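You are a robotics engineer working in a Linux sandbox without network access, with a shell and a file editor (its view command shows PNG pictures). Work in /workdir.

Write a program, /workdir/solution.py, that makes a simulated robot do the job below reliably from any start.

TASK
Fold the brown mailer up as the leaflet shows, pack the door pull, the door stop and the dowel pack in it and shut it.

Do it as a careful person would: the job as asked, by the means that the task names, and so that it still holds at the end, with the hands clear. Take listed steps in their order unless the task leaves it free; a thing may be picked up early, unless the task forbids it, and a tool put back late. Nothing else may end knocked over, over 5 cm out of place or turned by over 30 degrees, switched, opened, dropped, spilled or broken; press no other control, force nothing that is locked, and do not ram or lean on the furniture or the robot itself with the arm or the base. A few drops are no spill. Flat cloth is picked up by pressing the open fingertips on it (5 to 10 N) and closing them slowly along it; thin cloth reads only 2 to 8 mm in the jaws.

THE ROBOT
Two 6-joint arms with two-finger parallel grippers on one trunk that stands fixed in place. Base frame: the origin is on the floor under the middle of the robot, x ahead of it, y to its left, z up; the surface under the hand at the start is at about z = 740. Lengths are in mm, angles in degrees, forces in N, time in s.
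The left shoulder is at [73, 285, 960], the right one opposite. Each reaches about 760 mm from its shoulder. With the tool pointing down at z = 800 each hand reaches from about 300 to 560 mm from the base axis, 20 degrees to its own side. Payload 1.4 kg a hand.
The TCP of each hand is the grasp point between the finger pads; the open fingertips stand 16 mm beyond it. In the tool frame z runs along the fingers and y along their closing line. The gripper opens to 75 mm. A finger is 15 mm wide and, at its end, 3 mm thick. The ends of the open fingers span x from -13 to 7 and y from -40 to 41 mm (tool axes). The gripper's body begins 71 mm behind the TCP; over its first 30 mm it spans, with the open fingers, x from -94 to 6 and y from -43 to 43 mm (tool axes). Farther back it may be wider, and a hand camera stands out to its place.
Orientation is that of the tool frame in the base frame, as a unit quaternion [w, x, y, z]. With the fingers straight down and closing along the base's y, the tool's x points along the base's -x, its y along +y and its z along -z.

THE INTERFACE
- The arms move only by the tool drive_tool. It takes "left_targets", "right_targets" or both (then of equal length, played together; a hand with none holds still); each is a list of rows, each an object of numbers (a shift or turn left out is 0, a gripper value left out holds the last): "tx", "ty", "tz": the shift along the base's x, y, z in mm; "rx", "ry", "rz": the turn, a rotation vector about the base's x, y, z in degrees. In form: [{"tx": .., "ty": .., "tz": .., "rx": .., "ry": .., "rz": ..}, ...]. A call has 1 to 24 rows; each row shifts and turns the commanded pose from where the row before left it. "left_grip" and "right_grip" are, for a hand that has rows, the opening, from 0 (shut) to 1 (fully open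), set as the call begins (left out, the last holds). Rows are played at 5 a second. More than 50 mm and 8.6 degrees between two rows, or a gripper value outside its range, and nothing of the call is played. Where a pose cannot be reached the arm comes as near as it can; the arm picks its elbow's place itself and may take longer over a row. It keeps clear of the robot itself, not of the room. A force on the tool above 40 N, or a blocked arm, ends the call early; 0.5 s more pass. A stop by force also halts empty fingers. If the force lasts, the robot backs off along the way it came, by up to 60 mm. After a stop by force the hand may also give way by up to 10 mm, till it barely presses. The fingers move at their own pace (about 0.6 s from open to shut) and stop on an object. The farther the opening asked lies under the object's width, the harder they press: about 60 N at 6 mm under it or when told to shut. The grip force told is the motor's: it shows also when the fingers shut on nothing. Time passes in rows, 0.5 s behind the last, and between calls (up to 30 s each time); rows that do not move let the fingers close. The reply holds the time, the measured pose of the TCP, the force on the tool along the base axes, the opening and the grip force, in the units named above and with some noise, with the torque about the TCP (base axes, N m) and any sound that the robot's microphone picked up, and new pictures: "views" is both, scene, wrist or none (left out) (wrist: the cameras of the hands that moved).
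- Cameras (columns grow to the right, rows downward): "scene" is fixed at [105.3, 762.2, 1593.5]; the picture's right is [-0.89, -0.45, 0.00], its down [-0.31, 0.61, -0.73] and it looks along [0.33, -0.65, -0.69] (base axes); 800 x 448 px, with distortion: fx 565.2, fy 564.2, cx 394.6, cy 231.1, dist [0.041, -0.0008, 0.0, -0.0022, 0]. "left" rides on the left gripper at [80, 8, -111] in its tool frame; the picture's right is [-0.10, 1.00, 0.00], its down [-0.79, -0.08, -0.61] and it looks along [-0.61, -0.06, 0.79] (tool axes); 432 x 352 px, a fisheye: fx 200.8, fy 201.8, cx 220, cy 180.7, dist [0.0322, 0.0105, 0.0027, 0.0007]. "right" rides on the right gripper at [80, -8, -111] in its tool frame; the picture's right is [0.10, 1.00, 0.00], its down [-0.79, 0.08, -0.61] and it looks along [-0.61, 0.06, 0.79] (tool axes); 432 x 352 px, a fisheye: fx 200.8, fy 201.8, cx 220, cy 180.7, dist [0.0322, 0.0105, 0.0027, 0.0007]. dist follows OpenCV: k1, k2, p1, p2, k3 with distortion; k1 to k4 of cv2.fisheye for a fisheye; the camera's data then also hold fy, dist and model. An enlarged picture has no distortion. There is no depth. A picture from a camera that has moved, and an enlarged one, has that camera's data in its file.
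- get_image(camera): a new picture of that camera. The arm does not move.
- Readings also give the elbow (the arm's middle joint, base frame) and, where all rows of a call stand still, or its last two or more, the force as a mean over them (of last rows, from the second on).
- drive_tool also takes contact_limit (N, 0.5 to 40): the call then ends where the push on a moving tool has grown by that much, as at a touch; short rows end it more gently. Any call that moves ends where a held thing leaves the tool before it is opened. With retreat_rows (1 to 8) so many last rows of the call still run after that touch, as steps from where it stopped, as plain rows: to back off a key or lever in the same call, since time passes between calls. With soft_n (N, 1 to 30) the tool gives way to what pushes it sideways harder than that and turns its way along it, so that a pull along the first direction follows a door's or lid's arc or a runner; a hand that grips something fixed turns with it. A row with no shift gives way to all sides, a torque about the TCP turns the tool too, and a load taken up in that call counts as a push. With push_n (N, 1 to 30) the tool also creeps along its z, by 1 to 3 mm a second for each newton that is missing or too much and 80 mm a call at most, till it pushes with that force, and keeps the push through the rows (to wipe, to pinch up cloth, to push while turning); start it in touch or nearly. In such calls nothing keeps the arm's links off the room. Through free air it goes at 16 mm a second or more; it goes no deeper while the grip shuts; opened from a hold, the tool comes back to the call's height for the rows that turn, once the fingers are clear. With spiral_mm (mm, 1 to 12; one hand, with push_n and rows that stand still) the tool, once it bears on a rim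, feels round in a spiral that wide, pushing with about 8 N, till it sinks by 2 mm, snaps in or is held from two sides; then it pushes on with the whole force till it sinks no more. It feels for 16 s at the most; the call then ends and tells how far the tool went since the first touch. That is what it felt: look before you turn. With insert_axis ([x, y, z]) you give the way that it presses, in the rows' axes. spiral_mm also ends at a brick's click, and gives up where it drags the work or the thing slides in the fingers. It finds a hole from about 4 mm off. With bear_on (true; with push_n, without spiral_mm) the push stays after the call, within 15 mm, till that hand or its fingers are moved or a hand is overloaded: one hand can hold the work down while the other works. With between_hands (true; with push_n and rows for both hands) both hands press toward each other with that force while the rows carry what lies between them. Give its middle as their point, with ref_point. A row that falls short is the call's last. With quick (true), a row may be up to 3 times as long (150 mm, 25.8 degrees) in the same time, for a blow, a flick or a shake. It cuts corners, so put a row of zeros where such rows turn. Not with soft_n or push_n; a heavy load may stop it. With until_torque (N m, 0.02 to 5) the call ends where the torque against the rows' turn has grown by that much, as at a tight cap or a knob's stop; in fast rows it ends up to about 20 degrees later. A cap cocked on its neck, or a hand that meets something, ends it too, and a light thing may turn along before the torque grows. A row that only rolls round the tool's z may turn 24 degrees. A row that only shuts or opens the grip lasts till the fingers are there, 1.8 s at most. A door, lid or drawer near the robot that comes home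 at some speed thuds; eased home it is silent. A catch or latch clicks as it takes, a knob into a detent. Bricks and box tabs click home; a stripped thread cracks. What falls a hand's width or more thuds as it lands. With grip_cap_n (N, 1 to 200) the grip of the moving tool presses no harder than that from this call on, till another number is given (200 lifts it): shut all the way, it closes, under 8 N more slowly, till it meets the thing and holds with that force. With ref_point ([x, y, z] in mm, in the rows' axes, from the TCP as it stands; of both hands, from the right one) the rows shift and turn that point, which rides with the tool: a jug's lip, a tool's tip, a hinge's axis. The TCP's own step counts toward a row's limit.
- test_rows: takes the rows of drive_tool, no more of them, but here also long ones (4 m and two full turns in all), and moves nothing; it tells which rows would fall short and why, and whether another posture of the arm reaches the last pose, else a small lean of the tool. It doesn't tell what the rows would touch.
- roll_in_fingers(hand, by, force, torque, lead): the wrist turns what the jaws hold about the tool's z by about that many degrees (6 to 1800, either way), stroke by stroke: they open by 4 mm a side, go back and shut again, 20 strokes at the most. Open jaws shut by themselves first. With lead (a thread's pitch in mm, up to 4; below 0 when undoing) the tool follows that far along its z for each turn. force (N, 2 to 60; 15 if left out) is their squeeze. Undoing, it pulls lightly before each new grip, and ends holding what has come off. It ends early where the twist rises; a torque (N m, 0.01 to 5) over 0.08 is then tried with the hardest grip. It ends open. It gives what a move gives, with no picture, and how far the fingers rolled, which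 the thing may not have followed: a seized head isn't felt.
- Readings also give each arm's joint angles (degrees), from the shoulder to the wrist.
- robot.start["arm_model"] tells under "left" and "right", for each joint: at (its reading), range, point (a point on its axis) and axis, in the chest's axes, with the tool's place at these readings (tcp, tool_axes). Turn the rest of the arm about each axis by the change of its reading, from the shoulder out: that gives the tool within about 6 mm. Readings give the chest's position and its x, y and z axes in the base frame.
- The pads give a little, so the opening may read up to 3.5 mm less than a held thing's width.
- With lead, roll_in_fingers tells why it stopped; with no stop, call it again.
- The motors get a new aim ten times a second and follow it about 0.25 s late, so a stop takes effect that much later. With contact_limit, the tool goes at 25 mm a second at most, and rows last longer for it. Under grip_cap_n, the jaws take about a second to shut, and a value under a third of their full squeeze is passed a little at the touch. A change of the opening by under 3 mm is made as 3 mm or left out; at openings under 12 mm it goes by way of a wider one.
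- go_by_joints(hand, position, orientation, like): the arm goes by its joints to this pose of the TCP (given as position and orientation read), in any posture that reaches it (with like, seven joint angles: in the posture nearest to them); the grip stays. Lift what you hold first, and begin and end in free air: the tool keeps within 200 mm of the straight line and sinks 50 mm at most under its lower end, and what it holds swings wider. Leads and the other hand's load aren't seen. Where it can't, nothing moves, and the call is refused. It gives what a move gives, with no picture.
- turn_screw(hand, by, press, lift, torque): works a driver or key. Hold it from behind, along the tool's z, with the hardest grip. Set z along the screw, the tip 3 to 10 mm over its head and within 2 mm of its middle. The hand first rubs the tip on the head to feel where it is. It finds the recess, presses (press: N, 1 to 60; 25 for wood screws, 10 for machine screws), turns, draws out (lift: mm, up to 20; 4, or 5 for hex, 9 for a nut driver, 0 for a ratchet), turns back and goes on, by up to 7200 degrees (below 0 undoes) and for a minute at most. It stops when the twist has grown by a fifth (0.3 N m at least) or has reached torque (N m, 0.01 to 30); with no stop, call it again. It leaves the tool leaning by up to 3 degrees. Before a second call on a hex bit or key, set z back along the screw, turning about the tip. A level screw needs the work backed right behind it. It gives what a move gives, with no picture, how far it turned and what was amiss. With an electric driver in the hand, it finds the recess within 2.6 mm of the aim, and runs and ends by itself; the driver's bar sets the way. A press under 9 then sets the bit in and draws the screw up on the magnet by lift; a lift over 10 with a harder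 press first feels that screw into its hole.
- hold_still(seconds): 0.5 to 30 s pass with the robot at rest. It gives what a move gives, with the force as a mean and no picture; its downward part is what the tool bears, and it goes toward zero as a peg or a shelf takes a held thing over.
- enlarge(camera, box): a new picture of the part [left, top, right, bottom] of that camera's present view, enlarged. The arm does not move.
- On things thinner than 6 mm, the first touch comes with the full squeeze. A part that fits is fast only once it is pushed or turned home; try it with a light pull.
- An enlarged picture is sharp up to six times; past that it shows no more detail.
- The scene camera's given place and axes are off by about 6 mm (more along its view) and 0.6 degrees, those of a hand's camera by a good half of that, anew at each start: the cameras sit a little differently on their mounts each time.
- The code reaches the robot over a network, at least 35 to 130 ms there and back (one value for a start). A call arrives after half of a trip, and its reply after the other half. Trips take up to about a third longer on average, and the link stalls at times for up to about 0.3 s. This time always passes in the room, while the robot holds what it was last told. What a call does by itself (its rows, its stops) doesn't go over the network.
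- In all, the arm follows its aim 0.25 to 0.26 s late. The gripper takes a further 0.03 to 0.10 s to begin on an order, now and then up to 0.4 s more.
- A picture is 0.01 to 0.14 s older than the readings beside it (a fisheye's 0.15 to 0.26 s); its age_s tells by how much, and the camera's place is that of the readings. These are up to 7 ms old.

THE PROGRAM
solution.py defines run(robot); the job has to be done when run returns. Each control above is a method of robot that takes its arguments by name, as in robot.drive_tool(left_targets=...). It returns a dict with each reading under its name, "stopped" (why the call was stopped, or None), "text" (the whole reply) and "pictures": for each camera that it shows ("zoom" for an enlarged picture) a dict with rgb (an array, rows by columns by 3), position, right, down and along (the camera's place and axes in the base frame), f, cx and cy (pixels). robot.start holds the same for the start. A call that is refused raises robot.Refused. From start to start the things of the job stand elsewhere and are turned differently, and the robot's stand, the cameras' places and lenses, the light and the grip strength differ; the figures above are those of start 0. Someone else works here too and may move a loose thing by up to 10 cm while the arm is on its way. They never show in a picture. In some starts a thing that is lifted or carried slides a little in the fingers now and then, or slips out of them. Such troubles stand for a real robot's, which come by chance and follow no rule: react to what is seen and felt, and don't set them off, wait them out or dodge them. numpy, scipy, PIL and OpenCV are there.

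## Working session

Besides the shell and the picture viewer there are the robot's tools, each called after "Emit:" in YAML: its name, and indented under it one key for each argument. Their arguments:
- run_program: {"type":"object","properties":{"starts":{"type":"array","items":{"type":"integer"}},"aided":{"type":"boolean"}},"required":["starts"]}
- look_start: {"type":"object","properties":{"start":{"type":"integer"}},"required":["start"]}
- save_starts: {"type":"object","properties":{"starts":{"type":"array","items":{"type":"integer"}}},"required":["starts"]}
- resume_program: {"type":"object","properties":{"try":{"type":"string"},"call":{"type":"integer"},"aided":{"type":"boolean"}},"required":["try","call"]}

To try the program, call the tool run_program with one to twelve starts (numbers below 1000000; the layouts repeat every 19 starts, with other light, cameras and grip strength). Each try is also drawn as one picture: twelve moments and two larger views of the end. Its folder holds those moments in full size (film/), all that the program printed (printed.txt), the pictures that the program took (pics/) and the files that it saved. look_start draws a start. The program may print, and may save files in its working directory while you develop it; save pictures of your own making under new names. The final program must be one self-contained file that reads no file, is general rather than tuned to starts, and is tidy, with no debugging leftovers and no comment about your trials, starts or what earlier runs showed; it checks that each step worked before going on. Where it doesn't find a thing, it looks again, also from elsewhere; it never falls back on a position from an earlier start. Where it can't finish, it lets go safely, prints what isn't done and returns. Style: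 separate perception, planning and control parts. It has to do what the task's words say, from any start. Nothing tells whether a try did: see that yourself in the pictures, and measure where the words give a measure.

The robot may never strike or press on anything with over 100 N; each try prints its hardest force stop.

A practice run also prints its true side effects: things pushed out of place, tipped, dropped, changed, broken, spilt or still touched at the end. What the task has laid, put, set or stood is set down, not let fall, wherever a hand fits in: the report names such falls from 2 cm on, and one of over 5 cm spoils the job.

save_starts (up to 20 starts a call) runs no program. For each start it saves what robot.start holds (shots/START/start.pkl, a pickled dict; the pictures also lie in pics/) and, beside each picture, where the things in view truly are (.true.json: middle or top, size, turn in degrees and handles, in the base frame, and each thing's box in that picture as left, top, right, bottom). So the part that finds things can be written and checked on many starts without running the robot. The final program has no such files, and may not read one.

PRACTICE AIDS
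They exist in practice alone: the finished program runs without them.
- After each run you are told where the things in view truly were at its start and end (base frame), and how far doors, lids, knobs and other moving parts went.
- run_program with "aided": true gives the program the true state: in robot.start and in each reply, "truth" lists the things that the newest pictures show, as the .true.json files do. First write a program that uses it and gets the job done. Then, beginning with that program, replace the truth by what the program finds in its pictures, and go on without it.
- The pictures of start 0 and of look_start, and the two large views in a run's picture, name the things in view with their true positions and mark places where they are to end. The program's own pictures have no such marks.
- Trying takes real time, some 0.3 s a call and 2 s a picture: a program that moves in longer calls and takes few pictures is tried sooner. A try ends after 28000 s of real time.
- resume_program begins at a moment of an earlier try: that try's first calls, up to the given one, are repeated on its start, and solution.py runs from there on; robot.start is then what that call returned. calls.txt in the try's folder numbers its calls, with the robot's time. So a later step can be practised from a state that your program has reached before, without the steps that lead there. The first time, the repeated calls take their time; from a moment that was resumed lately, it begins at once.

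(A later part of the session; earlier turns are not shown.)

```bash
cd /workdir && cat f/bench.py && cat f/control.py
```

```text
from planning import *

REACH = 730
FIRM = 40


class Bench(Rig):
    """The robot with its cameras, and what it knows of the table and the things on it."""

    def __init__(self, robot):
        super().__init__(robot)
        self.cameras = {arm: HandCamera(arm, robot.start) for arm in self.arms}
        self.box = self.table = None
        self.wares, self.locked = {}, set()
        self.views, self.doubts, self.shift, self.lead_of = [], {}, 12, {}
        self.rounds = 0

    def obstacles(self, but=None):
        things = [self.box, self.table, *(ware for name, ware in self.wares.items() if name != but)]
        return np.vstack([np.zeros((1, 3)), *(thing.cloud() for thing in things if thing)])

    def shoot(self, arm):
        picture = self.call('get_image', camera=arm.name)['pictures'][arm.name]
        return self.cameras[arm].view(picture, self.other(arm))

    def shoot_from(self, arm, place, rot):
        arm.use()
        self.travel(arm, place, rot)
        self.go(still=3)
        return self.shoot(arm)

    def views_of(self, arm, target, distance, count=3, facing=None):
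        """Pictures of a target from one place after another."""
        other = self.other(arm)
        arm.use()
        poses = viewpoints(arm, target, distance, cKDTree(self.obstacles()), other.spheres(other.wanted), facing)
        for pose in islice(poses, 0, 2 * count, 2):
            yield self.shoot_from(arm, *pose)

    def find_blank(self):
        """Rough pose of the flat blank, from where the hands are or else from over the table."""
        def sighting(view):
            blank = search_blank(view)
            return register(view, blank)[1], blank

        fitting, blank = max((sighting(self.shoot(arm)) for arm in self.arms), key=lambda found: found[0])
        self.rest(*self.arms)
        for arm in self.arms:
            for pose in survey_poses(arm)[:2]:
                if fitting < 100:
                    fitting, blank = sighting(self.shoot_from(arm, *pose))
            self.rest(arm)
        require(fitting >= 100, 'the mailer is not to be seen')
        return blank

    def calibrate(self):
        """Learn where the hands and their cameras truly are, with the flat blank as the pattern."""
        blank, sightings = self.find_blank(), []
        self.rounds += 1
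        for arm in self.arms:
            camera, lags, views = self.cameras[arm], [], []
            target = (blank.point((0, 50, 0)) + (400, 90 * arm.side, TABLE)) / 2
            for pose in calibration_poses(arm, target, 10, self.rounds):
                view, fitting = sight_blank(self.shoot_from(arm, *pose), blank)
                lags.append(arm.wanted - arm.q)
                if fitting > 100:
                    views.append(view)
                    sightings.append((camera, arm.q, view))
            require(len(views) >= 6, 'the mailer is not seen well enough')
            arm.bias = arm.bias + 0.7 * np.mean(lags, 0)
            camera.learn_table(views, blank)
            self.rest(arm)
        blank, misfit = fit_arms(sightings, blank)
        require(misfit < 2.5, 'the views of the mailer do not agree')
        self.box = blank

    def survey(self, arms):
        views = []
        for arm in arms:
            views += [self.shoot_from(arm, *pose) for pose in survey_poses(arm)]
            views.append(self.shoot_from(arm, *arm.home))
        return views

    def candidates(self, views, name, near=None):
        """Where a ware seems to lie within reach, off the other wares."""
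        others = [ware for other, ware in self.wares.items() if other != name]
        return [ware for ware in find_wares(views, name, self.box, self.table, near)
                if np.linalg.norm(ware.origin - self.nearer(ware).base) < REACH
                and all(np.linalg.norm(ware.origin - other.origin) > 20 for other in others)]

    def nearer(self, ware):
        return self.left if ware.y > 0 else self.right

    def close_look(self, ware):
        """A ware as it is seen from close by, at or near a place, or None."""
        arm = self.nearer(ware)
        self.rest(self.other(arm))
        arm.open(JAW)
        for view in self.views_of(arm, ware.origin, 270, 2):
            for found in self.candidates([view], ware.name, ware):
                return found
        return None

    def look_inside(self, name):
        """A ware as it is seen in the open box, or None."""
        self.expect()
        self.rest(self.left)
        for view in self.views_of(self.right, self.box.origin, 360, 2):
            found = self.absorb(view) and find_packed(view, name, self.box)
            if found:
                return found
        return None

    def look_about(self, name):
        """A ware as it is seen somewhere on the table, or None."""
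        self.rest(*self.arms)
        guesses = self.candidates(self.survey(self.arms), name)
        return next(filter(None, map(self.close_look, guesses[:3])), None)

    def locate(self, name):
        """Look for a ware where it last lay, and else in the box and all over the table."""
        last = self.wares.get(name)
        found = last and not last.packed and self.close_look(last)
        if not found:
            self.wares.pop(name, None)
            found = self.locked and self.look_inside(name) or self.look_about(name)
        require(found, f'the {name} is not to be found')
        self.wares[name] = found
        return found

    def expect(self, folds=None, doubt=0, shift=12):
        """The mailer has been touched: these folds should now be so, give or take a doubt."""
        if self.views:
            self.views, self.doubts, self.shift = [], {}, 0
        self.box = self.box.folded(folds or {})
        self.doubts.update(dict.fromkeys(folds or {}, doubt))
        self.shift = max(self.shift, shift)

    def doubt(self, doubts):
        """Allow for so many degrees, at least, in these folds at the next look."""
        self.doubts.update({name: max(doubt, self.doubts.get(name, 0)) for name, doubt in doubts.items()})

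    def loose(self):
        """The panels that stand off the table and can still swing."""
        return [name for name, face in zip(PANELS, self.box.faces())
                if face[:, 2].max() > TABLE + 25 and name not in self.locked | {'base'}]

    def absorb(self, view):
        """Fit the mailer to a new view, with those taken since it was touched; tells whether it was found."""
        doubts = {**dict.fromkeys(self.loose(), 7), **{name: doubt for name, doubt in self.doubts.items() if doubt}}
        fit = fit_mailer(self.box, [*self.views[-2:], view], doubts, self.shift)
        if fit.quality >= 0.68:
            self.box, self.views, self.lead_of = fit.box, fit.taken, fit.lead
        return fit.quality >= 0.68

    def inspect(self, arm, panel='base', facing=None):
        """Look at the mailer, unless it has been seen since it was touched, and again till a panel's fold is clear."""
        def clear():
            return self.views and self.lead_of.get(panel, np.inf) > 12

        if panel != 'base':
            self.doubt({panel: 20})
        spot = (dict(zip(PANELS, self.box.faces()))[panel].mean(0) + self.box.point((0, 0, 40))) / 2
        for view in () if clear() else self.views_of(arm, spot, 330, 3, facing):
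            if self.absorb(view) and clear():
                break
        require(self.views, 'the mailer cannot be made out')
        return self.box

    def glance(self, arm, tolerance=25):
        """Play what is queued and check, from where the hand then is, that the mailer is still in its place."""
        before = self.box
        self.go(still=3)
        require(self.absorb(self.shoot(arm)) and self.box.apart(before) < tolerance, 'the mailer is not where it was')
        return self.box

    def press_on(self, arm, place, force):
        """Queue a gentle landing on a place below, and a push on it."""
        arm.line(place + 12 * UP, speed=70)
        arm.line(place, speed=20)
        arm.line(force=-force * UP, rows=4)

    def approach(self, arm, place, rot, gap, distance=55):
        """Queue the way to a spot so far behind a pose, along the fingers, or less far if that is out of reach."""
        arm.use()
        arm.open(gap)
        spots = [place - part * distance * rot[:, 2] for part in (1, 0.8, 0.6)]
        self.travel(arm, min(spots, key=lambda spot: max(3, arm.posture(spot, rot)[1])), rot)

    def nip(self, arms, squeeze):
        """Shut the fingers on card, and make sure that it is between them."""
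        for arm in arms:
            arm.open(0)
        self.go(still=5, grip_cap_n=squeeze)
        require(all(0.9 < arm.gap < 6 for arm in arms), 'the fingers missed the card')

    def release(self, arm, gap, back):
        """Let go of a panel and draw the fingers off it."""
        arm.relax(2)
        self.go()
        arm.open(gap)
        self.go(still=2)
        arm.shift(back=back)

    def lead(self, grips, goal, rows, ease=True):
        """Queue the moves of hands that grip panels, and so take the mailer to another state."""
        start, poses = self.box, {arm: arm.planned() for arm in grips}
        for part in eased(rows) if ease else np.arange(1, rows + 1) / rows:
            state = start.toward(goal, part)
            for arm, panel in grips.items():
                arm.row(*riding(poses[arm], start.frames[panel], state.frames[panel]), NO_FORCE)
        self.box = goal
        self.expect()

    def back_away(self, arm):
        """Let go of any card, and leave by the way that is most free."""
        arm.relax(2)
        if arm.gripping and not len(arm.cargo):
            self.release(arm, arm.gap + 20, 0)
        arm.use()
        things, (place, rot) = cKDTree(self.obstacles()), arm.planned()

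        def freedom(shift):
            found = [arm.solve(place + part * shift, rot, arm.wanted) for part in (0.3, 0.6, 1)]
            return sum(min(arm.room(q, things), 30) - 3 * miss for q, miss in found)

        if arm.adrift or arm.room(arm.wanted, things) < 20:
            ways = [up * UP - back * rot[:, 2] for up, back in ((0, 70), (50, 50), (80, 0), (15, 15))]
            arm.shift(max(ways, key=freedom), speed=70)
        self.go()
from perception import *

NO_FORCE = np.zeros(3)
SHELF = 162, 852
ESCAPES = (0, 0), (60, 0), (130, 0), (210, 0), (290, 0), (20, 70), (90, 90)


class Setback(Exception):
    """A step did not go as planned."""


def require(condition, complaint):
    if not condition:
        raise Setback(complaint)


@lru_cache(None)
def hand_spheres(gap):
    """Centres, in the tool frame, and radii of spheres that cover the gripper and its camera."""
    spheres = [(x, s * (gap / 2 + r / 2), FINGERTIP - h, r) for s in (1, -1)
               for h, back, r in ((4, -4, 4), (12, -10, 4), (22, -17, 5), (36, -30, 8), (52, -48, 11), (64, -70, 12))
               for x in np.linspace(back, 6.5 - r, 1 + int((6.5 - back) / (1.6 * r)))]
    wide = max(41, gap / 2 + 22) - 12
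    spheres += [(x, y, -70, 14) for x in np.linspace(-82, -6, 5) for y in np.linspace(-wide, wide, 5)]
    spheres += [(-44, 0, z, 38) for z in (-100, -130, -160)] + [(x, 0, -128, 12) for x in (10, 30, 50)]
    return np.array(spheres + [(88, 0, -120, 26)])


def shelf_distance(points):
    return np.hypot(np.maximum(points[:, 0] - SHELF[0], 0), np.maximum(points[:, 2] - SHELF[1], 0))


def spacing(spheres, others):
    """Distance of each sphere from the nearest of some others."""
    return (np.linalg.norm(spheres[0][:, None] - others[0], axis=-1) - others[1]).min(1) - spheres[1]


class Arm:
    """Turns wanted fingertip poses and forces into joint aims that allow for soft joints, friction and play."""
    STIFFNESS = np.array([80, 80, 80, 10, 10, 10.0])
    FRICTION = np.array([0.35, 1.25, 0.88, 0.7, 0.82, 0.52])
    PLAY = np.array([0.19, 0.06, 0.05, 0.08, 0.1, 0.0])

    def __init__(self, name, start):
        self.name = name
        self.side = 1 if name == 'left' else -1
        self.stated = self.chain = Chain(start['arm_model'][name])
        self.base = self.stated.points[0] * [1, 1, 0] + TABLE * UP
        self.bias = np.array([0, 0, -0.25, 0, 0, 0])
        self.point = np.array([0, 0, FINGERTIP])
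        self.cargo = np.zeros((0, 4))
        self.grip = None
        self.adrift = False
        self.read(start)
        self.restart()

    def read(self, reply):
        rough = np.array(reply[self.name + '_joint angles'])[Chain.JOINTS]
        self.reading = self.stated.solve(np.array(reply[self.name + '_position']),
                                         from_quat(reply[self.name + '_orientation']), rough, steps=4)[0]
        self.gap = reply[self.name + '_finger_gap']
        self.gripping = self.gap > 0.9 and reply[self.name + '_gripper_force'] > 2

    def restart(self):
        """Plan on from where the arm stands."""
        self.aim = self.wanted = self.farthest = self.reading
        self.sense, self.trim = np.zeros(6), np.zeros(6)
        self.force = NO_FORCE
        self.queue = []
        self.played()

    def played(self):
        self.last_played = self.wanted, self.farthest, self.sense, self.trim, self.force

    def cancel(self):
        """Forget the rows that have not been played."""
        self.wanted, self.farthest, self.sense, self.trim, self.force = self.last_played
        self.queue, self.grip = [], None

    @property
    def q(self):
        """The joint angles, which trail their motors by the play."""
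        return self.reading - self.PLAY * self.last_played[2]

    def pose(self, q=None):
        """Place of the working point, and the tool axes."""
        tcp, rot = self.chain.pose(self.q if q is None else q)
        return tcp + rot @ self.point, rot

    def planned(self):
        return self.pose(self.wanted)

    def solve(self, place, rot, q):
        return self.chain.solve(place - rot @ self.point, rot, q)

    def posture(self, place, rot):
        """Joint readings for a pose, wherever the arm stands now, and by how much they miss it."""
        azimuth = heading(place - self.base)
        likely, best = -to_rotvec(leaning(azimuth).T @ rot)[2], None
        for roll in sorted((0, -80, 80), key=lambda roll: abs(roll - likely))[:2]:
            found = self.solve(place, rot, np.array([azimuth, 50, 60, 40, 90, roll]))
            best = found if best is None or found[1] < best[1] else best
            if best[1] < 0.1:
                break
        return best

    def margin(self, q):
        """Degrees left to the nearest joint limit."""
        return np.abs(q[:, None] - self.chain.range).min()

    def spheres(self, q, gap=None, chain=None):
        """Centres and radii of spheres that cover the arm from the elbow on, with what it carries."""
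        tcp, rot, points, directions = (chain or self.chain).links(q)
        gap = max(self.gap, (self.grip or 0) * JAW) if gap is None else gap
        hand = np.r_[hand_spheres(round(gap)), self.cargo]
        wrist = np.array([(points[3] + points[4]) / 2, points[4], points[4]]) + np.outer((-20, -32, 33), directions[4])
        links = np.r_[np.linspace(points[2], points[3], 9), wrist]
        return np.r_[tcp + hand[:, :3] @ rot.T, links], np.r_[hand[:, 3], [36] * 8, 47, 38, 39, 37]

    def room(self, q, things, beside=None, beyond=0, gap=None):
        """Least distance of the arm, from so far behind the fingertips on, to things, table, shelf and other arm."""
        points, sizes = self.spheres(q, gap)
        counted = np.linalg.norm(points - self.pose(q)[0], axis=1) >= beyond
        points, sizes = points[counted], sizes[counted]
        room = (np.min([things.query(points)[0], points[:, 2] - TABLE, shelf_distance(points)], 0) - sizes).min()
        return room if beside is None else min(room, spacing((points, sizes), beside).min() - 20)

    def step(self, q, force):
        moved = q - self.farthest
        self.sense = np.where((moved * self.sense <= 0) & (np.abs(moved) > 0.15), np.sign(moved), self.sense)
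        self.farthest = np.where(moved * self.sense > 0, q, self.farthest)
        self.wanted, self.force = q, force
        self.send(self.FRICTION * self.sense)

    def torque(self, force, at):
        """What the joints must give for a force at some point."""
        _, _, points, directions = self.chain.links(self.wanted)
        return np.cross(directions, at - points) @ force / 1000

    def send(self, lead, counter=NO_FORCE, at=NO_FORCE):
        torque = self.torque(self.force, self.planned()[0]) + self.torque(counter, at)
        aim = self.wanted + self.bias + self.trim + lead + self.PLAY * self.sense + np.degrees(torque / self.STIFFNESS)
        self.queue.append(np.clip(aim, self.chain.range[:, 0] + 0.3, self.chain.range[:, 1] - 0.3))

    def brace(self, counter=NO_FORCE, at=NO_FORCE):
        """Queue a row in which the arm stands firm in its friction and answers a force at some point."""
        self.send(0, counter, at)

    def line(self, place=None, rot=None, force=None, speed=120, spin=35, rows=1):
        """Queue a straight move of the working point, ending with this force on what it touches."""
        p0, r0 = self.planned()
        f0 = self.force
        shift = np.zeros(3) if place is None else place - p0
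        swing = np.zeros(3) if rot is None else to_rotvec(rot @ r0.T)
        force = f0 if force is None else np.asarray(force, float)
        rows = int(max(rows, np.ceil(5 * max(np.linalg.norm(shift) / speed, np.linalg.norm(swing) / spin) - 0.02)))
        for f in np.arange(1, rows + 1) / rows:
            q, miss = self.solve(p0 + f * shift, from_rotvec(f * swing) @ r0, self.wanted)
            require(miss < 15, f'the {self.name} arm cannot reach there')
            self.step(q, f0 + f * (force - f0))

    def press(self, force, rows=4):
        """Queue a push from where the arm stands, with enough in hand for the friction of the joints."""
        needed = np.degrees(self.torque(force, self.planned()[0]) / self.STIFFNESS) / self.FRICTION
        self.sense, self.farthest = np.where(np.abs(needed) > 0.7, np.sign(needed), self.sense), self.wanted
        self.line(force=force, rows=rows)

    def row(self, place, rot=None, force=None):
        """Queue a move that takes a single row, to keep in step with the other arm."""
        self.line(place, rot, force, speed=np.inf, spin=np.inf)

    def shift(self, by=NO_FORCE, back=0, **options):
        """Queue a straight move by so much, and so far back along the fingers."""
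        place, rot = self.planned()
        self.line(place + by - back * rot[:, 2], **options)

    def route(self, stations):
        """Postures, a row apart, of an eased move by the joints through some postures."""
        stations = np.array([self.wanted, *stations])
        poses = [self.pose(q) for q in stations]
        rows = [0.01 + max(np.abs(qb - qa).max() / 6, np.linalg.norm(b[0] - a[0]) / 32,
                           np.linalg.norm(to_rotvec(b[1] @ a[1].T)) / 6)
                for qa, qb, a, b in zip(stations, stations[1:], poses, poses[1:])]
        marks, count = np.r_[0, np.cumsum(rows)], 3 + int(sum(rows))
        at = marks[-1] * (1 - cos(180 * np.arange(1, count + 1) / count)) / 2
        return np.stack([np.interp(at, marks, joint) for joint in stations.T], 1)

    def correct(self):
        """Queue a nudge that takes out what is left of the error at the end of a free move."""
        error = self.wanted - self.q
        sense = np.where(np.abs(error) > 0.1, np.sign(error), self.sense)
        nudge = np.where(np.abs(error) > 0.1, error + 0.8 * (self.FRICTION + self.PLAY) * (sense - self.sense), 0)
        self.queue.append(self.aim + nudge)
        self.sense, self.farthest = sense, self.wanted

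    def stiffen(self):
        """Lean against whatever load has pushed the arm off its plan."""
        self.trim = np.clip(self.trim + 0.8 * (self.wanted - self.q), -9, 9)

    def relax(self, rows=3):
        """Queue rows in which the arm stops pressing and leaning."""
        force, trim = self.force, self.trim
        for f in np.linspace(1, 0, rows + 1)[1:]:
            self.trim = f * trim
            self.step(self.wanted, f * force)

    def use(self, finger=None, gap=None):
        """Work with the middle of the fingertips, or with the one fingertip that lies toward a direction."""
        gap = self.gap if gap is None else gap
        across = 0 if finger is None else np.sign(self.planned()[1][:, 1] @ finger) * gap / 2
        self.point = np.array([0, across, FINGERTIP])

    def open(self, gap):
        self.grip = float(np.clip(gap / JAW, 0, 1))

    @property
    def home(self):
        """Where the arm waits: high, on its own side and out of the other's way."""
        return np.array([250, 470 * self.side, 960.0]), leaning(35 * self.side)


class Rig:
    """Plays the queued moves of both arms."""

    def __init__(self, robot):
        self.robot = robot
        self.left, self.right = self.arms = Arm('left', robot.start), Arm('right', robot.start)
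        self.clicks = 0

    def other(self, arm):
        return self.left if arm is self.right else self.right

    def call(self, control, **arguments):
        try:
            reply = getattr(self.robot, control)(**arguments)
        except self.robot.Refused as refusal:
            raise Setback(f'the robot refused: {refusal}')
        if 'left_position' in reply:
            for arm in self.arms:
                arm.read(reply)
        self.clicks += sum(line.count('click') for line in reply['text'].splitlines() if 'heard' in line)
        return reply

    def go(self, still=0, **options):
        """Play what is queued, and then so many rows that stand still."""
        arms = [arm for arm in self.arms if arm.queue or arm.grip is not None]
        if not arms:
            return self.wait(still / 5) if still else None
        rows = {arm: [] for arm in arms}
        for i in range(max(1, *(len(arm.queue) for arm in arms)) + still):
            steps = {}
            for arm in arms:
                p0, r0 = arm.stated.pose(arm.aim)
                arm.aim = arm.queue[i] if i < len(arm.queue) else arm.aim
                p1, r1 = arm.stated.pose(arm.aim)
                steps[arm] = np.r_[p1 - p0, to_rotvec(r1 @ r0.T)]
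            parts = 1 + int(max(max(np.linalg.norm(s[:3]) / 49, np.linalg.norm(s[3:]) / 8.5) for s in steps.values()))
            for arm in arms:
                rows[arm] += [dict(zip(('tx', 'ty', 'tz', 'rx', 'ry', 'rz'), (steps[arm] / parts).tolist()))] * parts
        options.update({arm.name + '_grip': arm.grip for arm in arms if arm.grip is not None})
        for arm in arms:
            arm.queue, arm.grip = [], None
            arm.played()
        try:
            self.play(rows, options)
        except Setback:
            for arm in self.arms:
                arm.restart()
                arm.adrift = True
            raise
        for arm in arms:
            if arm.adrift and not arm.force.any() and arm.room(arm.wanted, cKDTree(self.obstacles())) > 6:
                self.anchor(arm)

    def play(self, rows, options):
        """Send rows, call by call; where the robot holds a row back a little, go on behind it."""
        held_back = 0
        while any(rows.values()):
            reply = self.call('drive_tool', **{arm.name + '_targets': rows[arm][:24] for arm in rows}, **options)
            shorts = re.findall(r'(left|right) hand out of reach.*?row (\d+).*?short by ([\d.]+)', reply['text'])
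            held_back += sum(float(by) for _, _, by in shorts)
            require(not reply['stopped'] and held_back < 30, 'a move was cut short')
            for name, _, _ in shorts:
                getattr(self, name).adrift = True
            done = min((int(row) for _, row, _ in shorts), default=24)
            rows = {arm: rest[done:] for arm, rest in rows.items()}

    def wait(self, seconds):
        self.call('hold_still', seconds=max(0.5, seconds))

    def anchor(self, arm):
        """In free air, tell the robot anew where the arm is to be, since a stop leaves that uncertain."""
        tcp, rot = arm.stated.pose(arm.aim)
        x, y, z, w = Rotation.from_matrix(rot).as_quat().tolist()
        with suppress(Setback):
            self.call('go_by_joints', hand=arm.name, position=tcp.tolist(), orientation=[w, x, y, z],
                      like=np.insert(arm.aim, 2, 0).tolist())
            arm.adrift = False

    def obstacles(self):
        return np.zeros((1, 3))

    def travel(self, arm, place, rot):
        """Queue a move through free air, by the shortest of some ways that keeps clear of everything."""
        goal, miss = arm.posture(place, rot)
        require(miss < 15, f'the {arm.name} arm cannot reach there')
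        things, other = cKDTree(self.obstacles()), self.other(arm)
        beside, start = other.spheres(other.wanted), arm.planned()[0]
        at_start, at_goal = (arm.room(q, things, beside) for q in (arm.wanted, goal))

        def raised(q, height, back):
            p, r = arm.pose(q)
            return arm.solve(p + height * UP - back * r[:, 2], r, q)[0]

        def ways():
            yield []
            home = arm.posture(*arm.home)[0]
            outs, ins = ([raised(q, *escape) for escape in ESCAPES] for q in (arm.wanted, goal))
            yield from sorted(([a, *via, b] for via in ([], [home], [raised(home, 130, 0)]) for a in outs for b in ins),
                              key=lambda way: np.abs(np.diff([arm.wanted, *way, goal], axis=0)).max(1).sum())

        def lack(q):
            here = arm.pose(q)[0]
            need = min(30, at_start + 0.2 * np.linalg.norm(here - start), at_goal + 0.2 * np.linalg.norm(here - place))
            return (need - arm.room(q, things, beside)) * 20 / max(need, 12)

        least, best = 14, None
        for way in ways():
            route, worst = arm.route([*way, goal]), 0
            for q in route[np.argsort(np.arange(len(route)) % 4, kind='stable')]:
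                worst = max(worst, lack(q))
                if worst >= least:
                    break
            else:
                least, best = worst, route
            if least < 3:
                break
        require(best is not None, f'the {arm.name} arm finds no free way')
        arm.trim = np.zeros(6)
        for q in best:
            arm.step(q, NO_FORCE)

    def settle(self, arm, tolerance=1.5):
        """Play what is queued and bring the arm onto its planned place."""
        self.go(still=2)
        for _ in range(3):
            if np.linalg.norm(arm.pose()[0] - arm.planned()[0]) > tolerance:
                arm.correct()
                self.go(still=2)

    def rest(self, *arms):
        """Send arms to where they wait; one that finds the other in its way goes last."""
        for turns_left, arm in zip(range(len(arms) * 2 - 2, -1, -1), arms * 2):
            arm.use()
            if np.linalg.norm(arm.planned()[0] - arm.home[0]) > 5:
                try:
                    self.travel(arm, *arm.home)
                except Setback:
                    if turns_left < 2:
                        raise
                self.go()
```

```bash
cd /workdir && grep -n "^def \|^class \|^    def \|^[A-Z_]* = " f/planning.py f/models.py f/geometry.py && sed -n '/^def wings_at/,$p' f/planning.py
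```

```text
f/planning.py:4:def hand(azimuth, dip, roll=0):
f/planning.py:9:def blend(keys, at):
f/planning.py:15:def eased(count):
f/planning.py:20:def riding(pose, frame, goal):
f/planning.py:26:class Half:
f/planning.py:29:    def __init__(self, box, side):
f/planning.py:32:    def at(self, u, v, z):
f/planning.py:35:    def way(self, u, v, z):
f/planning.py:38:    def tool(self, rot):
f/planning.py:42:class Pinch:
f/planning.py:46:    def __init__(self, edge, outward, slack, shut):
f/planning.py:49:    def tool(self, box, tilt):
f/planning.py:52:    def pose(self, box, tilt):
f/planning.py:58:class Push:
f/planning.py:61:    def __init__(self, panel, path, hands, side=-1):
f/planning.py:64:    def at(self, box, angle, like=None):
f/planning.py:71:def wall_pinch(box, wall, table):
f/planning.py:79:BACK_PUSH = Push(
f/planning.py:85:FRONT_PUSH = Push(
f/planning.py:88:EAR_HANDS = {'back': [(-30, hand(207, 28, 89)), (55, hand(182, 35, 100)), (143, hand(138, 35, 101))],
f/planning.py:92:def ear_push(arm, wall):
f/planning.py:98:def base_hold(box, wall, above=0):
f/planning.py:105:def face_grip(box, panel, u, v, angle, side):
f/planning.py:111:def wall_grip(box, arm, way=None):
f/planning.py:117:def wing_grip(box, arm):
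f/planning.py:121:def tuck_end_grip(box):
f/planning.py:125:def tuck_side_grip(box):
f/planning.py:129:def back_ear_grip(box, arm):
f/planning.py:138:def lid_touch(box, u, reach, off):
f/planning.py:144:def roll_tool(half, dip):
f/planning.py:149:def top_press(half, v, height):
f/planning.py:153:ROLL_V = -15
f/planning.py:154:ROLL_PATH = [(205, 55, 30, 0, 0, 0), (191, 79, 30, 55, 0, 0), (149, 102, 30, 55, -0.5, 0.5),
f/planning.py:158:TUCK_PATH = [(79, 0, 0, 3), (62, 22, 2.5, 3), (55, 50, 3, 3.5), (52, 82, 3, 3.5), (50.5, 100, 3, 3.5),
f/planning.py:162:def tuck_path(box):
f/planning.py:168:def tuck_inside(box):
f/planning.py:173:WALLS_UP = {'front': 85, 'back': 88}
f/planning.py:174:SIDES_UP = {f'{side} {panel}': 90 for side in ('left', 'right')
f/planning.py:176:OPEN_BOX = {'front': 90, 'back': 90, **SIDES_UP}
f/planning.py:179:def wings_at(wings, lid):
f/planning.py:183:def wall_moments(box, left, right, table):
f/planning.py:196:def ear_moments(box, arm, holder, wall):
f/planning.py:202:def side_moments(box, arm, holder):
f/planning.py:210:def wing_moments(box, left, right):
f/planning.py:216:def handover_moments(box, left, right):
f/planning.py:223:def tuck_moments(box, left, right):
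f/planning.py:231:def lack(need, have):
f/planning.py:235:def headroom(table, points):
f/planning.py:240:def mailer_shortfalls(box, table):
f/planning.py:247:def hand_shortfalls(box, hands, table, spare=0):
f/planning.py:262:def shortfalls(moments, table):
f/planning.py:271:def choose_spot(moments, nominal, table):
f/planning.py:289:def fetching_grip(box, goal, arms, table):
f/planning.py:291:    def cost(option):
f/planning.py:299:def ground_covered(moments):
f/planning.py:308:MAILER_NEAREST = 112
f/planning.py:311:class Layout:
f/planning.py:314:    def __init__(self, table, left, right):
f/planning.py:330:NOOKS = np.array([(s * u, v, 0) for s in (1, -1) for u, v in ((170, -70), (170, 70), (122, 141), (99, 260))])
f/planning.py:331:NOOK_PANELS = [list(PANELS).index(name) for name in ('front', 'back', 'lid', 'lid') * 2]
f/planning.py:332:NOOK_MOUTHS = np.array([slope(90 + s * (a - 90), 0) for s in (1, -1) for a in (-45, 45, 14, 48)])
f/planning.py:333:NOOK_PAIRS = np.array([(i, j) for i, j in permutations(range(len(NOOKS)), 2)
f/planning.py:335:BLANK_MIDDLE = np.array([0, 48, 0])
f/planning.py:338:def nook_margins(box, tracks, arms, table):
f/planning.py:347:def slide_path(start, goal, arms, table):
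f/planning.py:349:    def path(corners):
f/planning.py:354:    def cost(states):
f/planning.py:377:def pressing(arm, place):
f/planning.py:384:def plan_stroke(path, arms, table):
f/planning.py:402:def viewpoints(arm, target, distance, things, beside, facing=None):
f/planning.py:415:def calibration_poses(arm, target, count, seed):
f/planning.py:432:def survey_poses(arm):
f/planning.py:439:def ware_grip(ware, end, tilt, lean=0, gap=0):
f/planning.py:447:def ware_release(ware, end, tilt, lean):
f/planning.py:455:def opening(ware, lean):
f/planning.py:459:def packed(ware, box, stop_side):
f/planning.py:470:def off_flaps(ware, box):
f/planning.py:478:def reaching_in(arm, places, things):
f/planning.py:480:    def strain(rot):
f/planning.py:487:def parked(ware, arm, ground, others, table):
f/planning.py:502:def drawn_in(ware, arm, others):
f/planning.py:513:def least_of(options, known, further, bound):
f/planning.py:525:class Transfer:
f/planning.py:528:    def __init__(self, arm, ware, goals, things, put_leans=(0,)):
f/models.py:4:def mailer_panels():
f/models.py:8:    def add(name, parent, pivot, axis, outline):
f/models.py:12:    def both(half):
f/models.py:38:def inside(outline, points):
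f/models.py:46:def fill(outline, step):
f/models.py:56:def rim_samples():
f/models.py:67:def panel_raster():
f/models.py:75:def panel_at(points):
f/models.py:80:CARD = 3.0
f/models.py:81:RASTER = 340
f/models.py:82:PANELS = mailer_panels()
f/models.py:83:PANEL_RASTER = panel_raster()
f/models.py:84:SURFACES = [fill(panel['outline'], 9) for panel in PANELS.values()]
f/models.py:86:BLANK_RIM = (panel_at(RIM_POINT + 2 * RIM_OUT) < 0) & (panel_at(RIM_POINT + 5 * RIM_OUT) < 0)
f/models.py:89:class Placed:
f/models.py:92:    def __init__(self, x, y, yaw, floor=TABLE):
f/models.py:97:    def point(self, local):
f/models.py:100:    def local(self, point):
f/models.py:104:class Mailer(Placed):
f/models.py:107:    def __init__(self, x, y, yaw, folds=None):
f/models.py:111:    def folded(self, folds):
f/models.py:114:    def at(self, x, y, yaw):
f/models.py:117:    def toward(self, goal, part):
f/models.py:123:    def apart(self, other):
f/models.py:128:    def frames(self):
f/models.py:138:    def stacked(self):
f/models.py:141:    def on(self, name, u, v, off=0.0):
f/models.py:146:    def carried(self, numbers, points):
f/models.py:151:    def faces(self):
f/models.py:155:    def cloud(self):
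f/models.py:158:    def cast(self, eye, points):
f/models.py:169:WARES = {
f/models.py:181:class Ware(Placed):
f/models.py:184:    def __init__(self, name, x, y, yaw, lie=0, floor=TABLE):
f/models.py:195:    def at(self, x, y, yaw, floor=TABLE):
f/models.py:198:    def summit(self):
f/models.py:202:    def faces(self):
f/models.py:206:    def top(self):
f/models.py:209:    def cloud(self):
f/geometry.py:15:TABLE = 740.0
f/geometry.py:16:FINGERTIP = 16.0
f/geometry.py:17:JAW = 75.0
f/geometry.py:21:def unit(v):
f/geometry.py:26:def cos(a):
f/geometry.py:30:def sin(a):
f/geometry.py:34:def heading(v):
f/geometry.py:38:def wrap(a, period=360):
f/geometry.py:42:def turn(axis, angle):
f/geometry.py:52:def from_rotvec(v):
f/geometry.py:56:def to_rotvec(rot):
f/geometry.py:60:def from_quat(q):
f/geometry.py:64:def axes(fingers, camera):
f/geometry.py:71:def slope(azimuth, dip):
f/geometry.py:76:def leaning(azimuth, tilt=0, roll=0):
f/geometry.py:81:class Chain:
f/geometry.py:86:    def __init__(self, model, chest=(0, 0, 960.0)):
f/geometry.py:94:    def corrected(self, errors):
f/geometry.py:102:    def links(self, q):
f/geometry.py:113:    def pose(self, q):
f/geometry.py:116:    def solve(self, tcp, rot, q, steps=60):
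def wings_at(wings, lid):
    return {'left wing': wings, 'right wing': wings, 'lid': lid}


def wall_moments(box, left, right, table):
    """Some telling moments of the work at one spot: the mailer, and (arm, place, tool axes, gap) for each hand."""
    for wall, tilt in product(('front', 'back'), (-5, Pinch.TILT)):
        yield box, [(right, *wall_pinch(box, wall, table).pose(box, tilt), JAW)]
    for angle in (17, 45, 85, 110):
        hands = [(right, *BACK_PUSH.at(box, angle)[:2], 0), (left, *base_hold(box, 'back'), 0)]
        yield box.folded({'back': angle}), hands
    box = box.folded(WALLS_UP)
    for angle in (22, 70, 149):
        yield box, [(left, *FRONT_PUSH.at(box, angle)[:2], 0), (right, *base_hold(box, 'front'), 0)]
    yield box, [(left, *wall_grip(box, left), 40)]


def ear_moments(box, arm, holder, wall):
    box = box.folded(WALLS_UP)
    for angle in (-35, 20, 80, 142):
        yield box, [(arm, *ear_push(arm, wall).at(box, angle)[:2], 0), (holder, *wall_grip(box, holder), 3)]


def side_moments(box, arm, holder):
    yield from ear_moments(box, arm, holder, 'front')
    box = box.folded(WALLS_UP)
    half = Half(box, arm.side)
    for u, z, dip, gap in ((290, 8, 30, 0), (238, 7, 30, 0), (135, 85, 30, 44), (76, 30, 102, 44)):
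        yield box, [(arm, half.at(u, ROLL_V, z), roll_tool(half, dip), gap), (holder, *wall_grip(box, holder), 3)]


def wing_moments(box, left, right):
    for wings, lid in ((0, 0), (50, 0), (96, 0), (96, 39)):
        state = box.folded({**OPEN_BOX, **wings_at(wings, lid)})
        yield state, [(arm, *wing_grip(state, arm), 3) for arm in (left, right)]


def handover_moments(box, left, right):
    box = box.folded({**OPEN_BOX, **wings_at(90, 40)})
    yield box, [(arm, *wing_grip(box, arm), 3) for arm in (left, right)]
    yield box, [(left, *wing_grip(box, left), 3), (right, *tuck_end_grip(box), 3)]
    yield box, [(right, *tuck_end_grip(box.folded({'lid': 62})), 3)]


def tuck_moments(box, left, right):
    box = box.folded({**OPEN_BOX, **wings_at(90, 79)})
    yield box, [(left, *tuck_side_grip(box), 3), (right, *tuck_end_grip(box), 3)]
    for lid, tuck, _, _ in TUCK_PATH[::2]:
        state = box.folded({'lid': lid, 'tuck': tuck})
        yield state, [(left, *tuck_side_grip(state), 3), (right, *lid_touch(state, -15, 36, 2)[:2], 0)]


def lack(need, have):
    return max(0.0, need - np.min(have, initial=np.inf))


def headroom(table, points):
    """Distance from the things that stand on the table; they lean back, so high points have a little more."""
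    return table.clearance(points) + 0.15 * np.maximum(points[:, 2] - TABLE, 0)


def mailer_shortfalls(box, table):
    cloud = box.cloud()[::3]
    yield lack(22, headroom(table, cloud))
    yield lack(MAILER_NEAREST, cloud[:, 0])
    yield lack(0, table.inset(box.point(fill(PANELS['base']['outline'], 200))))


def hand_shortfalls(box, hands, table, spare=0):
    """The robot keeps clear of itself by its own reckoning, so that is judged by the arms as they are stated."""
    bodies, card = [], (box.cloud()[::2], 0)
    for arm, place, rot, gap in hands:
        q, miss = arm.posture(place, rot)
        points, sizes = arm.spheres(q, gap)
        bodies.append(arm.spheres(q, gap, arm.stated))
        yield 2 * miss + 2 * lack(5.5, arm.margin(q))
        yield lack(20, headroom(table, points) - sizes) + lack(18 + spare, shelf_distance(bodies[-1][0]) - sizes)
        yield lack(15, table.inset(points[points[:, 2] < TABLE + 9]))
        yield lack(-8, spacing((points[-5:], sizes[-5:]), card))
    if len(bodies) == 2:
        yield lack(12 + 2 * spare, spacing(*bodies))


def shortfalls(moments, table):
    """By how much, in millimetres and degrees, the moments lack reach, support or distance from other things."""
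    moments = list(moments)
    for box in dict.fromkeys(box for box, _ in moments):
        yield from mailer_shortfalls(box, table)
    for box, hands in moments:
        yield from hand_shortfalls(box, hands, table)


def choose_spot(moments, nominal, table):
    """The pose of the mailer, near a nominal one, at which the moments fall least short."""
    offsets = np.array(list(product(range(-90, 91, 15), range(-135, 136, 15), (0, -6, 6, -12, 12))))
    strays = np.linalg.norm(offsets * [1, 1, 3], axis=1) / 12
    least, best = np.inf, None
    for i in np.argsort(strays):
        box, cost = Mailer(*(nominal + offsets[i])), strays[i]
        if cost >= least:
            break
        for shortfall in shortfalls(moments(box), table):
            cost += shortfall
            if cost >= least:
                break
        else:
            least, best = cost, box
    return best


def fetching_grip(box, goal, arms, table):
    """The arm and the grip on the front wall with which the mailer is best taken to a goal."""
    def cost(option):
        arm, way = option
        moments = [(state, [(arm, *wall_grip(state, arm, way), 40)]) for state in (box, box.toward(goal, 0.5), goal)]
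        return sum(sum(hand_shortfalls(*moment, table)) for moment in moments) + abs(way[0]) / 50

    return min(product(arms, product((-55, -30, 30, 55), (-38, -20, 0, 20, 38), (1, -1))), key=cost)


def ground_covered(moments):
    """The points at which the mailer or a hand comes low enough to meet something that lies on the table."""
    for box, hands in moments:
        yield box.cloud()[box.cloud()[:, 2] < TABLE + 35]
        for arm, place, rot, gap in hands:
            points, sizes = arm.spheres(arm.posture(place, rot)[0], gap)
            yield points[points[:, 2] - sizes < TABLE + 30]


MAILER_NEAREST = 112


class Layout:
    """The spots on the table at which each part of the work is done, and the ground that the work needs."""

    def __init__(self, table, left, right):
        stages = {'walls': ((400, -40, -130), partial(wall_moments, left=left, right=right, table=table)),
                  'handover': ((522, 15, -86), partial(handover_moments, left=left, right=right)),
                  'tuck': ((582, -180, -70), partial(tuck_moments, left=left, right=right))}
        for arm, holder in ((left, right), (right, left)):
            stages[f'{arm.name} back ear'] = ((425, 0, -90 + 16 * arm.side),
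                                              partial(ear_moments, arm=arm, holder=holder, wall='back'))
            stages[f'{arm.name} side'] = ((440, -20 * arm.side, -90 - 2 * arm.side),
                                          partial(side_moments, arm=arm, holder=holder))
        stages['right side'] = (stages['right side'][0], lambda box: [*side_moments(box, right, left),
                                                                      *wing_moments(box, left, right)])
        self.spots = {name: choose_spot(moments, nominal, table) for name, (nominal, moments) in stages.items()}
        self.ground = np.vstack([points for name, (_, moments) in stages.items()
                                 for points in ground_covered(moments(self.spots[name]))])


NOOKS = np.array([(s * u, v, 0) for s in (1, -1) for u, v in ((170, -70), (170, 70), (122, 141), (99, 260))])
NOOK_PANELS = [list(PANELS).index(name) for name in ('front', 'back', 'lid', 'lid') * 2]
NOOK_MOUTHS = np.array([slope(90 + s * (a - 90), 0) for s in (1, -1) for a in (-45, 45, 14, 48)])
NOOK_PAIRS = np.array([(i, j) for i, j in permutations(range(len(NOOKS)), 2)
                       if min(NOOK_MOUTHS[[i, j]] @ unit(NOOKS[i] - NOOKS[j]) * [1, -1]) > cos(40)])
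BLANK_MIDDLE = np.array([0, 48, 0])


def nook_margins(box, tracks, arms, table):
    """For pairs of nooks in the blank's rim that face each other, how well fingertips can stand in them."""
    lifted = box.carried(NOOK_PANELS, NOOKS)[:, 2] > TABLE + 12
    ground = np.minimum(table.inset(tracks) - 10, table.clearance(tracks) - 55) - 500 * lifted
    left, right = (np.min([ground, 235 - np.abs(np.linalg.norm(tracks - arm.base, axis=-1) - 430),
                           tracks[..., 0] - 205], 0)[:, nooks] for arm, nooks in zip(arms, NOOK_PAIRS.T))
    return np.min([left, right, tracks[:, NOOK_PAIRS[:, 0], 1] - tracks[:, NOOK_PAIRS[:, 1], 1] - 40], 0)


def slide_path(start, goal, arms, table):
    """States of the flat blank, a small step apart, on its best way to a goal; it may be turned at a third place."""
    def path(corners):
        steps = [np.linspace(a, b, 2 + int(max(np.linalg.norm((b - a)[:2]) / 12, abs((b - a)[2]) / 2.5)))[1:]
                 for a, b in zip(corners, corners[1:]) if np.abs(b - a).max() > 1]
        return np.vstack([corners[:1], *steps])

    def cost(states):
        def tracks(points):
            c, s, (u, v, _) = cos(states[:, 2:]), sin(states[:, 2:]), (points - BLANK_MIDDLE).T
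            return np.stack([states[:, :1] + c * u - s * v, states[:, 1:2] + s * u + c * v, TABLE + 0 * c * u], -1)

        rim = tracks(RIM_POINT[BLANK_RIM][::4])
        margins = nook_margins(start, tracks(NOOKS + 10 * NOOK_MOUTHS), arms, table)
        lacks = [25 - table.clearance(rim).min(1), MAILER_NEAREST + 10 - rim[..., 0].min(1),
                 15 - minimum_filter1d(margins, 3, 0).max(1)]
        return len(states) + np.maximum(lacks, 0).sum()

    first, last = (box.point(BLANK_MIDDLE)[:2] for box in (start, goal))
    spin = wrap(goal.yaw - start.yaw)
    ways = []
    for end in start.yaw + np.array([spin, spin - 360 * np.sign(spin)][:1 + (abs(spin) > 130)]):
        ways.append([(*first, start.yaw), (*last, end)])
        for middle in product(range(390, 571, 20), range(-200, 151, 35)):
            ways += [[(*first, start.yaw), (*middle, start.yaw), (*middle, end), (*last, end)],
                     [(*first, start.yaw), (*middle, (start.yaw + end) / 2), (*last, end)]]
    best = min((path(np.array(way)) for way in ways), key=cost)
    return [start.at(*(np.array([x, y, 0]) - turn(UP, yaw) @ BLANK_MIDDLE)[:2], yaw) for x, y, yaw in best]


def pressing(arm, place):
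    """Tool axes for shut fingertips on the table: far off they lean out, near the robot the camera turns aside."""
    out = (place - arm.base)[:2]
    azimuth = np.interp(place[0], [250, 330], [-90 * arm.side if out[1] * arm.side < 0 else heading(out), heading(out)])
    return leaning(azimuth, np.interp(np.linalg.norm(out), [270, 430, 665], [0, 12, 46]))


def plan_stroke(path, arms, table):
    """A nook for each hand, and the first part of a path along which the fingertips in them can take the blank."""
    tracks = np.array([box.point(NOOKS + 10 * NOOK_MOUTHS) for box in path])
    margins, strokes = nook_margins(path[0], tracks, arms, table), []
    for slack, (nooks, margin) in product((0, 35), zip(NOOK_PAIRS, margins.T)):
        def fails(k):
            hands = [(arm, place, pressing(arm, place), 0) for arm, place in zip(arms, tracks[k, nooks])]
            return max(hand_shortfalls(path[k], hands, table, spare=15)) > 5

        count = np.argmin([*(margin > -slack), False])
        count = next(filter(fails, range(0, count, 5)), count)
        while count and fails(count - 1):
            count -= 1
        if count >= min(4, len(path)):
            strokes.append((count + min(margin[:count].mean(), 60) / 20 - 10 * slack, list(nooks), path[:count]))
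    return strokes and max(strokes, key=lambda stroke: stroke[0])[1:]


def viewpoints(arm, target, distance, things, beside, facing=None):
    """Free hand poses from which the camera faces a target: first the steep ones, or low ones that face some way."""
    direct = heading(target - arm.base)
    wish = (68, direct) if facing is None else (20, facing)
    ways = product((68, 58, 46, 34, 22), direct + arm.side * np.array([0, 30, -30, 60, -60]))
    for dip, azimuth in sorted(ways, key=lambda way: abs(way[0] - wish[0]) + abs(wrap(way[1] - wish[1])) / 2):
        rot = leaning(azimuth, 71 - dip)
        place = target - distance * slope(azimuth, dip) + rot @ (-80, 0, 111 + FINGERTIP)
        q, miss = arm.posture(place, rot)
        if miss < 0.5 and arm.margin(q) > 3 and arm.room(q, things, beside) > 25:
            yield place, rot


def calibration_poses(arm, target, count, seed):
    """Varied hand poses from which the camera faces a target."""
    spread, poses = np.random.default_rng(seed), []
    for _ in range(600):
        azimuth = heading(target - arm.base)
        rot = from_rotvec([*spread.uniform(-32, 32, 2), 0]) @ leaning(azimuth, 8, spread.uniform(-95, 95))
        place = target + [*spread.uniform(-40, 40, 2), 0] - rot @ unit([-0.35, 0, 1]) * spread.uniform(240, 380)
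        place = place + rot @ (-80, 0, 111 + FINGERTIP)
        if 290 < place[0] < 490 and -70 < place[1] * arm.side < 300 and place[2] > TABLE + 100:
            q, miss = arm.posture(place, rot)
            if miss < 0.5 and arm.margin(q) > 8:
                poses.append((q[5], place, rot))
        if len(poses) == count:
            break
    return [pose[1:] for pose in sorted(poses, key=lambda pose: pose[0])]


def survey_poses(arm):
    """Hand poses from which the camera sees its side of the table."""
    return [(np.array([x, y * arm.side, 1020.0]), leaning(azimuth * arm.side, tilt, -roll * arm.side))
            for x, y, azimuth, tilt, roll in
            ((330, 180, -20, 12, -85), (400, 150, -15, 28, 0), (390, 400, 15, 28, 0), (310, 430, 25, 12, 85))]


def ware_grip(ware, end, tilt, lean=0, gap=0):
    """Fingers across a ware; the hand tilts toward one of its ends, which lifts the fingers' backs, and may lean."""
    along = end * slope(ware.yaw + ware.twist, 0)
    rot = turn(along, lean) @ axes(-UP * cos(tilt) - along * sin(tilt), along)
    height = 3.5 + 6.5 * sin(tilt) + gap / 2 * abs(sin(lean))
    return ware.point(ware.grip + height * UP) - along * (6 * sin(tilt) - 2), rot


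def ware_release(ware, end, tilt, lean):
    """The grip on a ware that is rolled about its length, so that just its lowest edge is on the floor."""
    place, rot = ware_grip(ware, end, tilt)
    roll = turn(end * slope(ware.yaw + ware.twist, 0), lean)
    lowest = ((ware.point(ware.corners) - place) @ roll.T + place)[..., 2].min()
    return place + (ware.origin[2] - lowest) * UP, roll @ rot


def opening(ware, lean):
    return min(JAW, ware.width + (30 if abs(lean) < 10 else 18))


def packed(ware, box, stop_side):
    """The ways in which a ware may lie in the box: the pull in front, behind it the stop and the pack end to end."""
    sides = (1, -1) if stop_side is None else (stop_side,)
    slots = {'door pull': [(0, -22, 0), (0, -22, 180)] if ware.lie % 2 else [(0, -31.5, 180)],
             'door stop': [(39 * side, 15, 90 + 111 * side) for side in sides],
             'dowel pack': [(-45 * side, 31, direction) for side in sides for direction in (0, 180)]}
    for u, v, direction in slots[ware.name]:
        yaw = box.yaw + direction - ware.twist
        yield ware.at(*(box.point((u, v, 0)) - turn(UP, yaw) @ ware.grip)[:2], yaw, TABLE + CARD)


def off_flaps(ware, box):
    """The shift that a packed ware needs to leave room along the walls for the wings and the tuck."""
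    u, v, _ = box.local(ware.point(ware.corners)).reshape(-1, 3).T
    outmost = u[np.abs(u).argmax()]
    across = (85 * np.sign(outmost) - outmost) * (abs(outmost) > 94.5)
    return box.rot @ [across, (-38 - v.min()) * (v.min() < -47), 0]


def reaching_in(arm, places, things):
    """Tool axes with which the fingertips get best at some places in the open box."""
    def strain(rot):
        return sum(5 * miss + lack(8, arm.margin(q)) + lack(15, arm.room(q, things, beyond=22, gap=8))
                   for q, miss in (arm.posture(place, rot) for place in places))

    return min((leaning(azimuth, 15, roll) for azimuth in range(-90, 91, 45) for roll in (0, 90, -90)), key=strain)


def parked(ware, arm, ground, others, table):
    """Ways in which a ware may lie handy for an arm and off the ground that the work needs, each with its cost."""
    ground, others, found = cKDTree(ground[:, :2]), cKDTree(others[:, :2]), []
    for radius, azimuth, askew in product(range(280, 461, 30), range(0, 80, 5), range(-90, 91, 30)):
        azimuth *= arm.side
        goal = ware.at(*(arm.base + radius * slope(azimuth, 0))[:2], azimuth + askew + 90 + 90 * arm.side)
        cloud = goal.cloud()[::2]
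        off_ground = ground.query(cloud[:, :2])[0]
        cost = 4 * (lack(25, off_ground) + lack(40, others.query(cloud[:, :2])[0]) + lack(20, table.inset(cloud))
                    + lack(20, table.elbow_room(cloud)))
        cost += lack(60, off_ground) / 3 + np.linalg.norm(goal.origin - ware.origin) / 20 + (abs(askew) > 60) * 6
        found.append((cost, goal))
    return found


def drawn_in(ware, arm, others):
    """A shift along the table that brings a far ware within easy reach without meeting anything, or None."""
    others, cloud = cKDTree(others[:, :2]), ware.cloud()[:, :2]
    for reach, swerve in product((480, 520), (0, 15, -15, 30, -30)):
        way = slope(heading(arm.base - ware.origin) + swerve, 0)
        shift = way * (np.linalg.norm(ware.origin - arm.base) - reach) / cos(1.15 * swerve)
        if shift @ way > 15 and all(others.query(cloud + f * shift[:2])[0].min() > 12 for f in (0.3, 0.6, 1)):
            return shift
    return None


def least_of(options, known, further, bound):
    """The option whose known and further costs are least, if they are under a bound, and their sum."""
    best = None
    for option in sorted(options, key=known)[:40]:
        if known(option) >= bound:
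            break
        total = known(option) + further(option)
        if total < bound:
            bound, best = total, option
    return bound, best


class Transfer:
    """The best way for an arm to take a ware and to set it down in one of some poses, each given with its cost."""

    def __init__(self, arm, ware, goals, things, put_leans=(0,)):
        def strain(pose, gap):
            q, miss = arm.posture(*pose)
            return 5 * miss + 2 * lack(8, arm.margin(q)) + 2 * lack(2, arm.room(q, things, beyond=22, gap=gap))

        self.cost = np.inf
        leans = (0, 7, -7) if ware.width > 30 else (0, 8, -8, 16, -16, 24, -24)
        for end, tilt in product((1, -1), (18, 10, 28, 38)):
            taking, lean = least_of(
                leans, lambda lean: abs(lean) / 2 + abs(tilt - 18) / 4,
                lambda lean: strain(ware_grip(ware, end, tilt, lean, opening(ware, lean)), opening(ware, lean)),
                self.cost)
            total, way = least_of(
                product(goals, put_leans), lambda way: taking + way[0][0] + abs(way[1]) / 3,
                lambda way: strain(ware_release(way[0][1], end, tilt, way[1]), ware.width + 6), self.cost)
            if way is not None:
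                (known, self.goal), self.put_lean = way
                self.cost, self.end, self.tilt, self.lean = total, end, tilt, lean
                self.taking, self.putting = taking, total - taking - known
```

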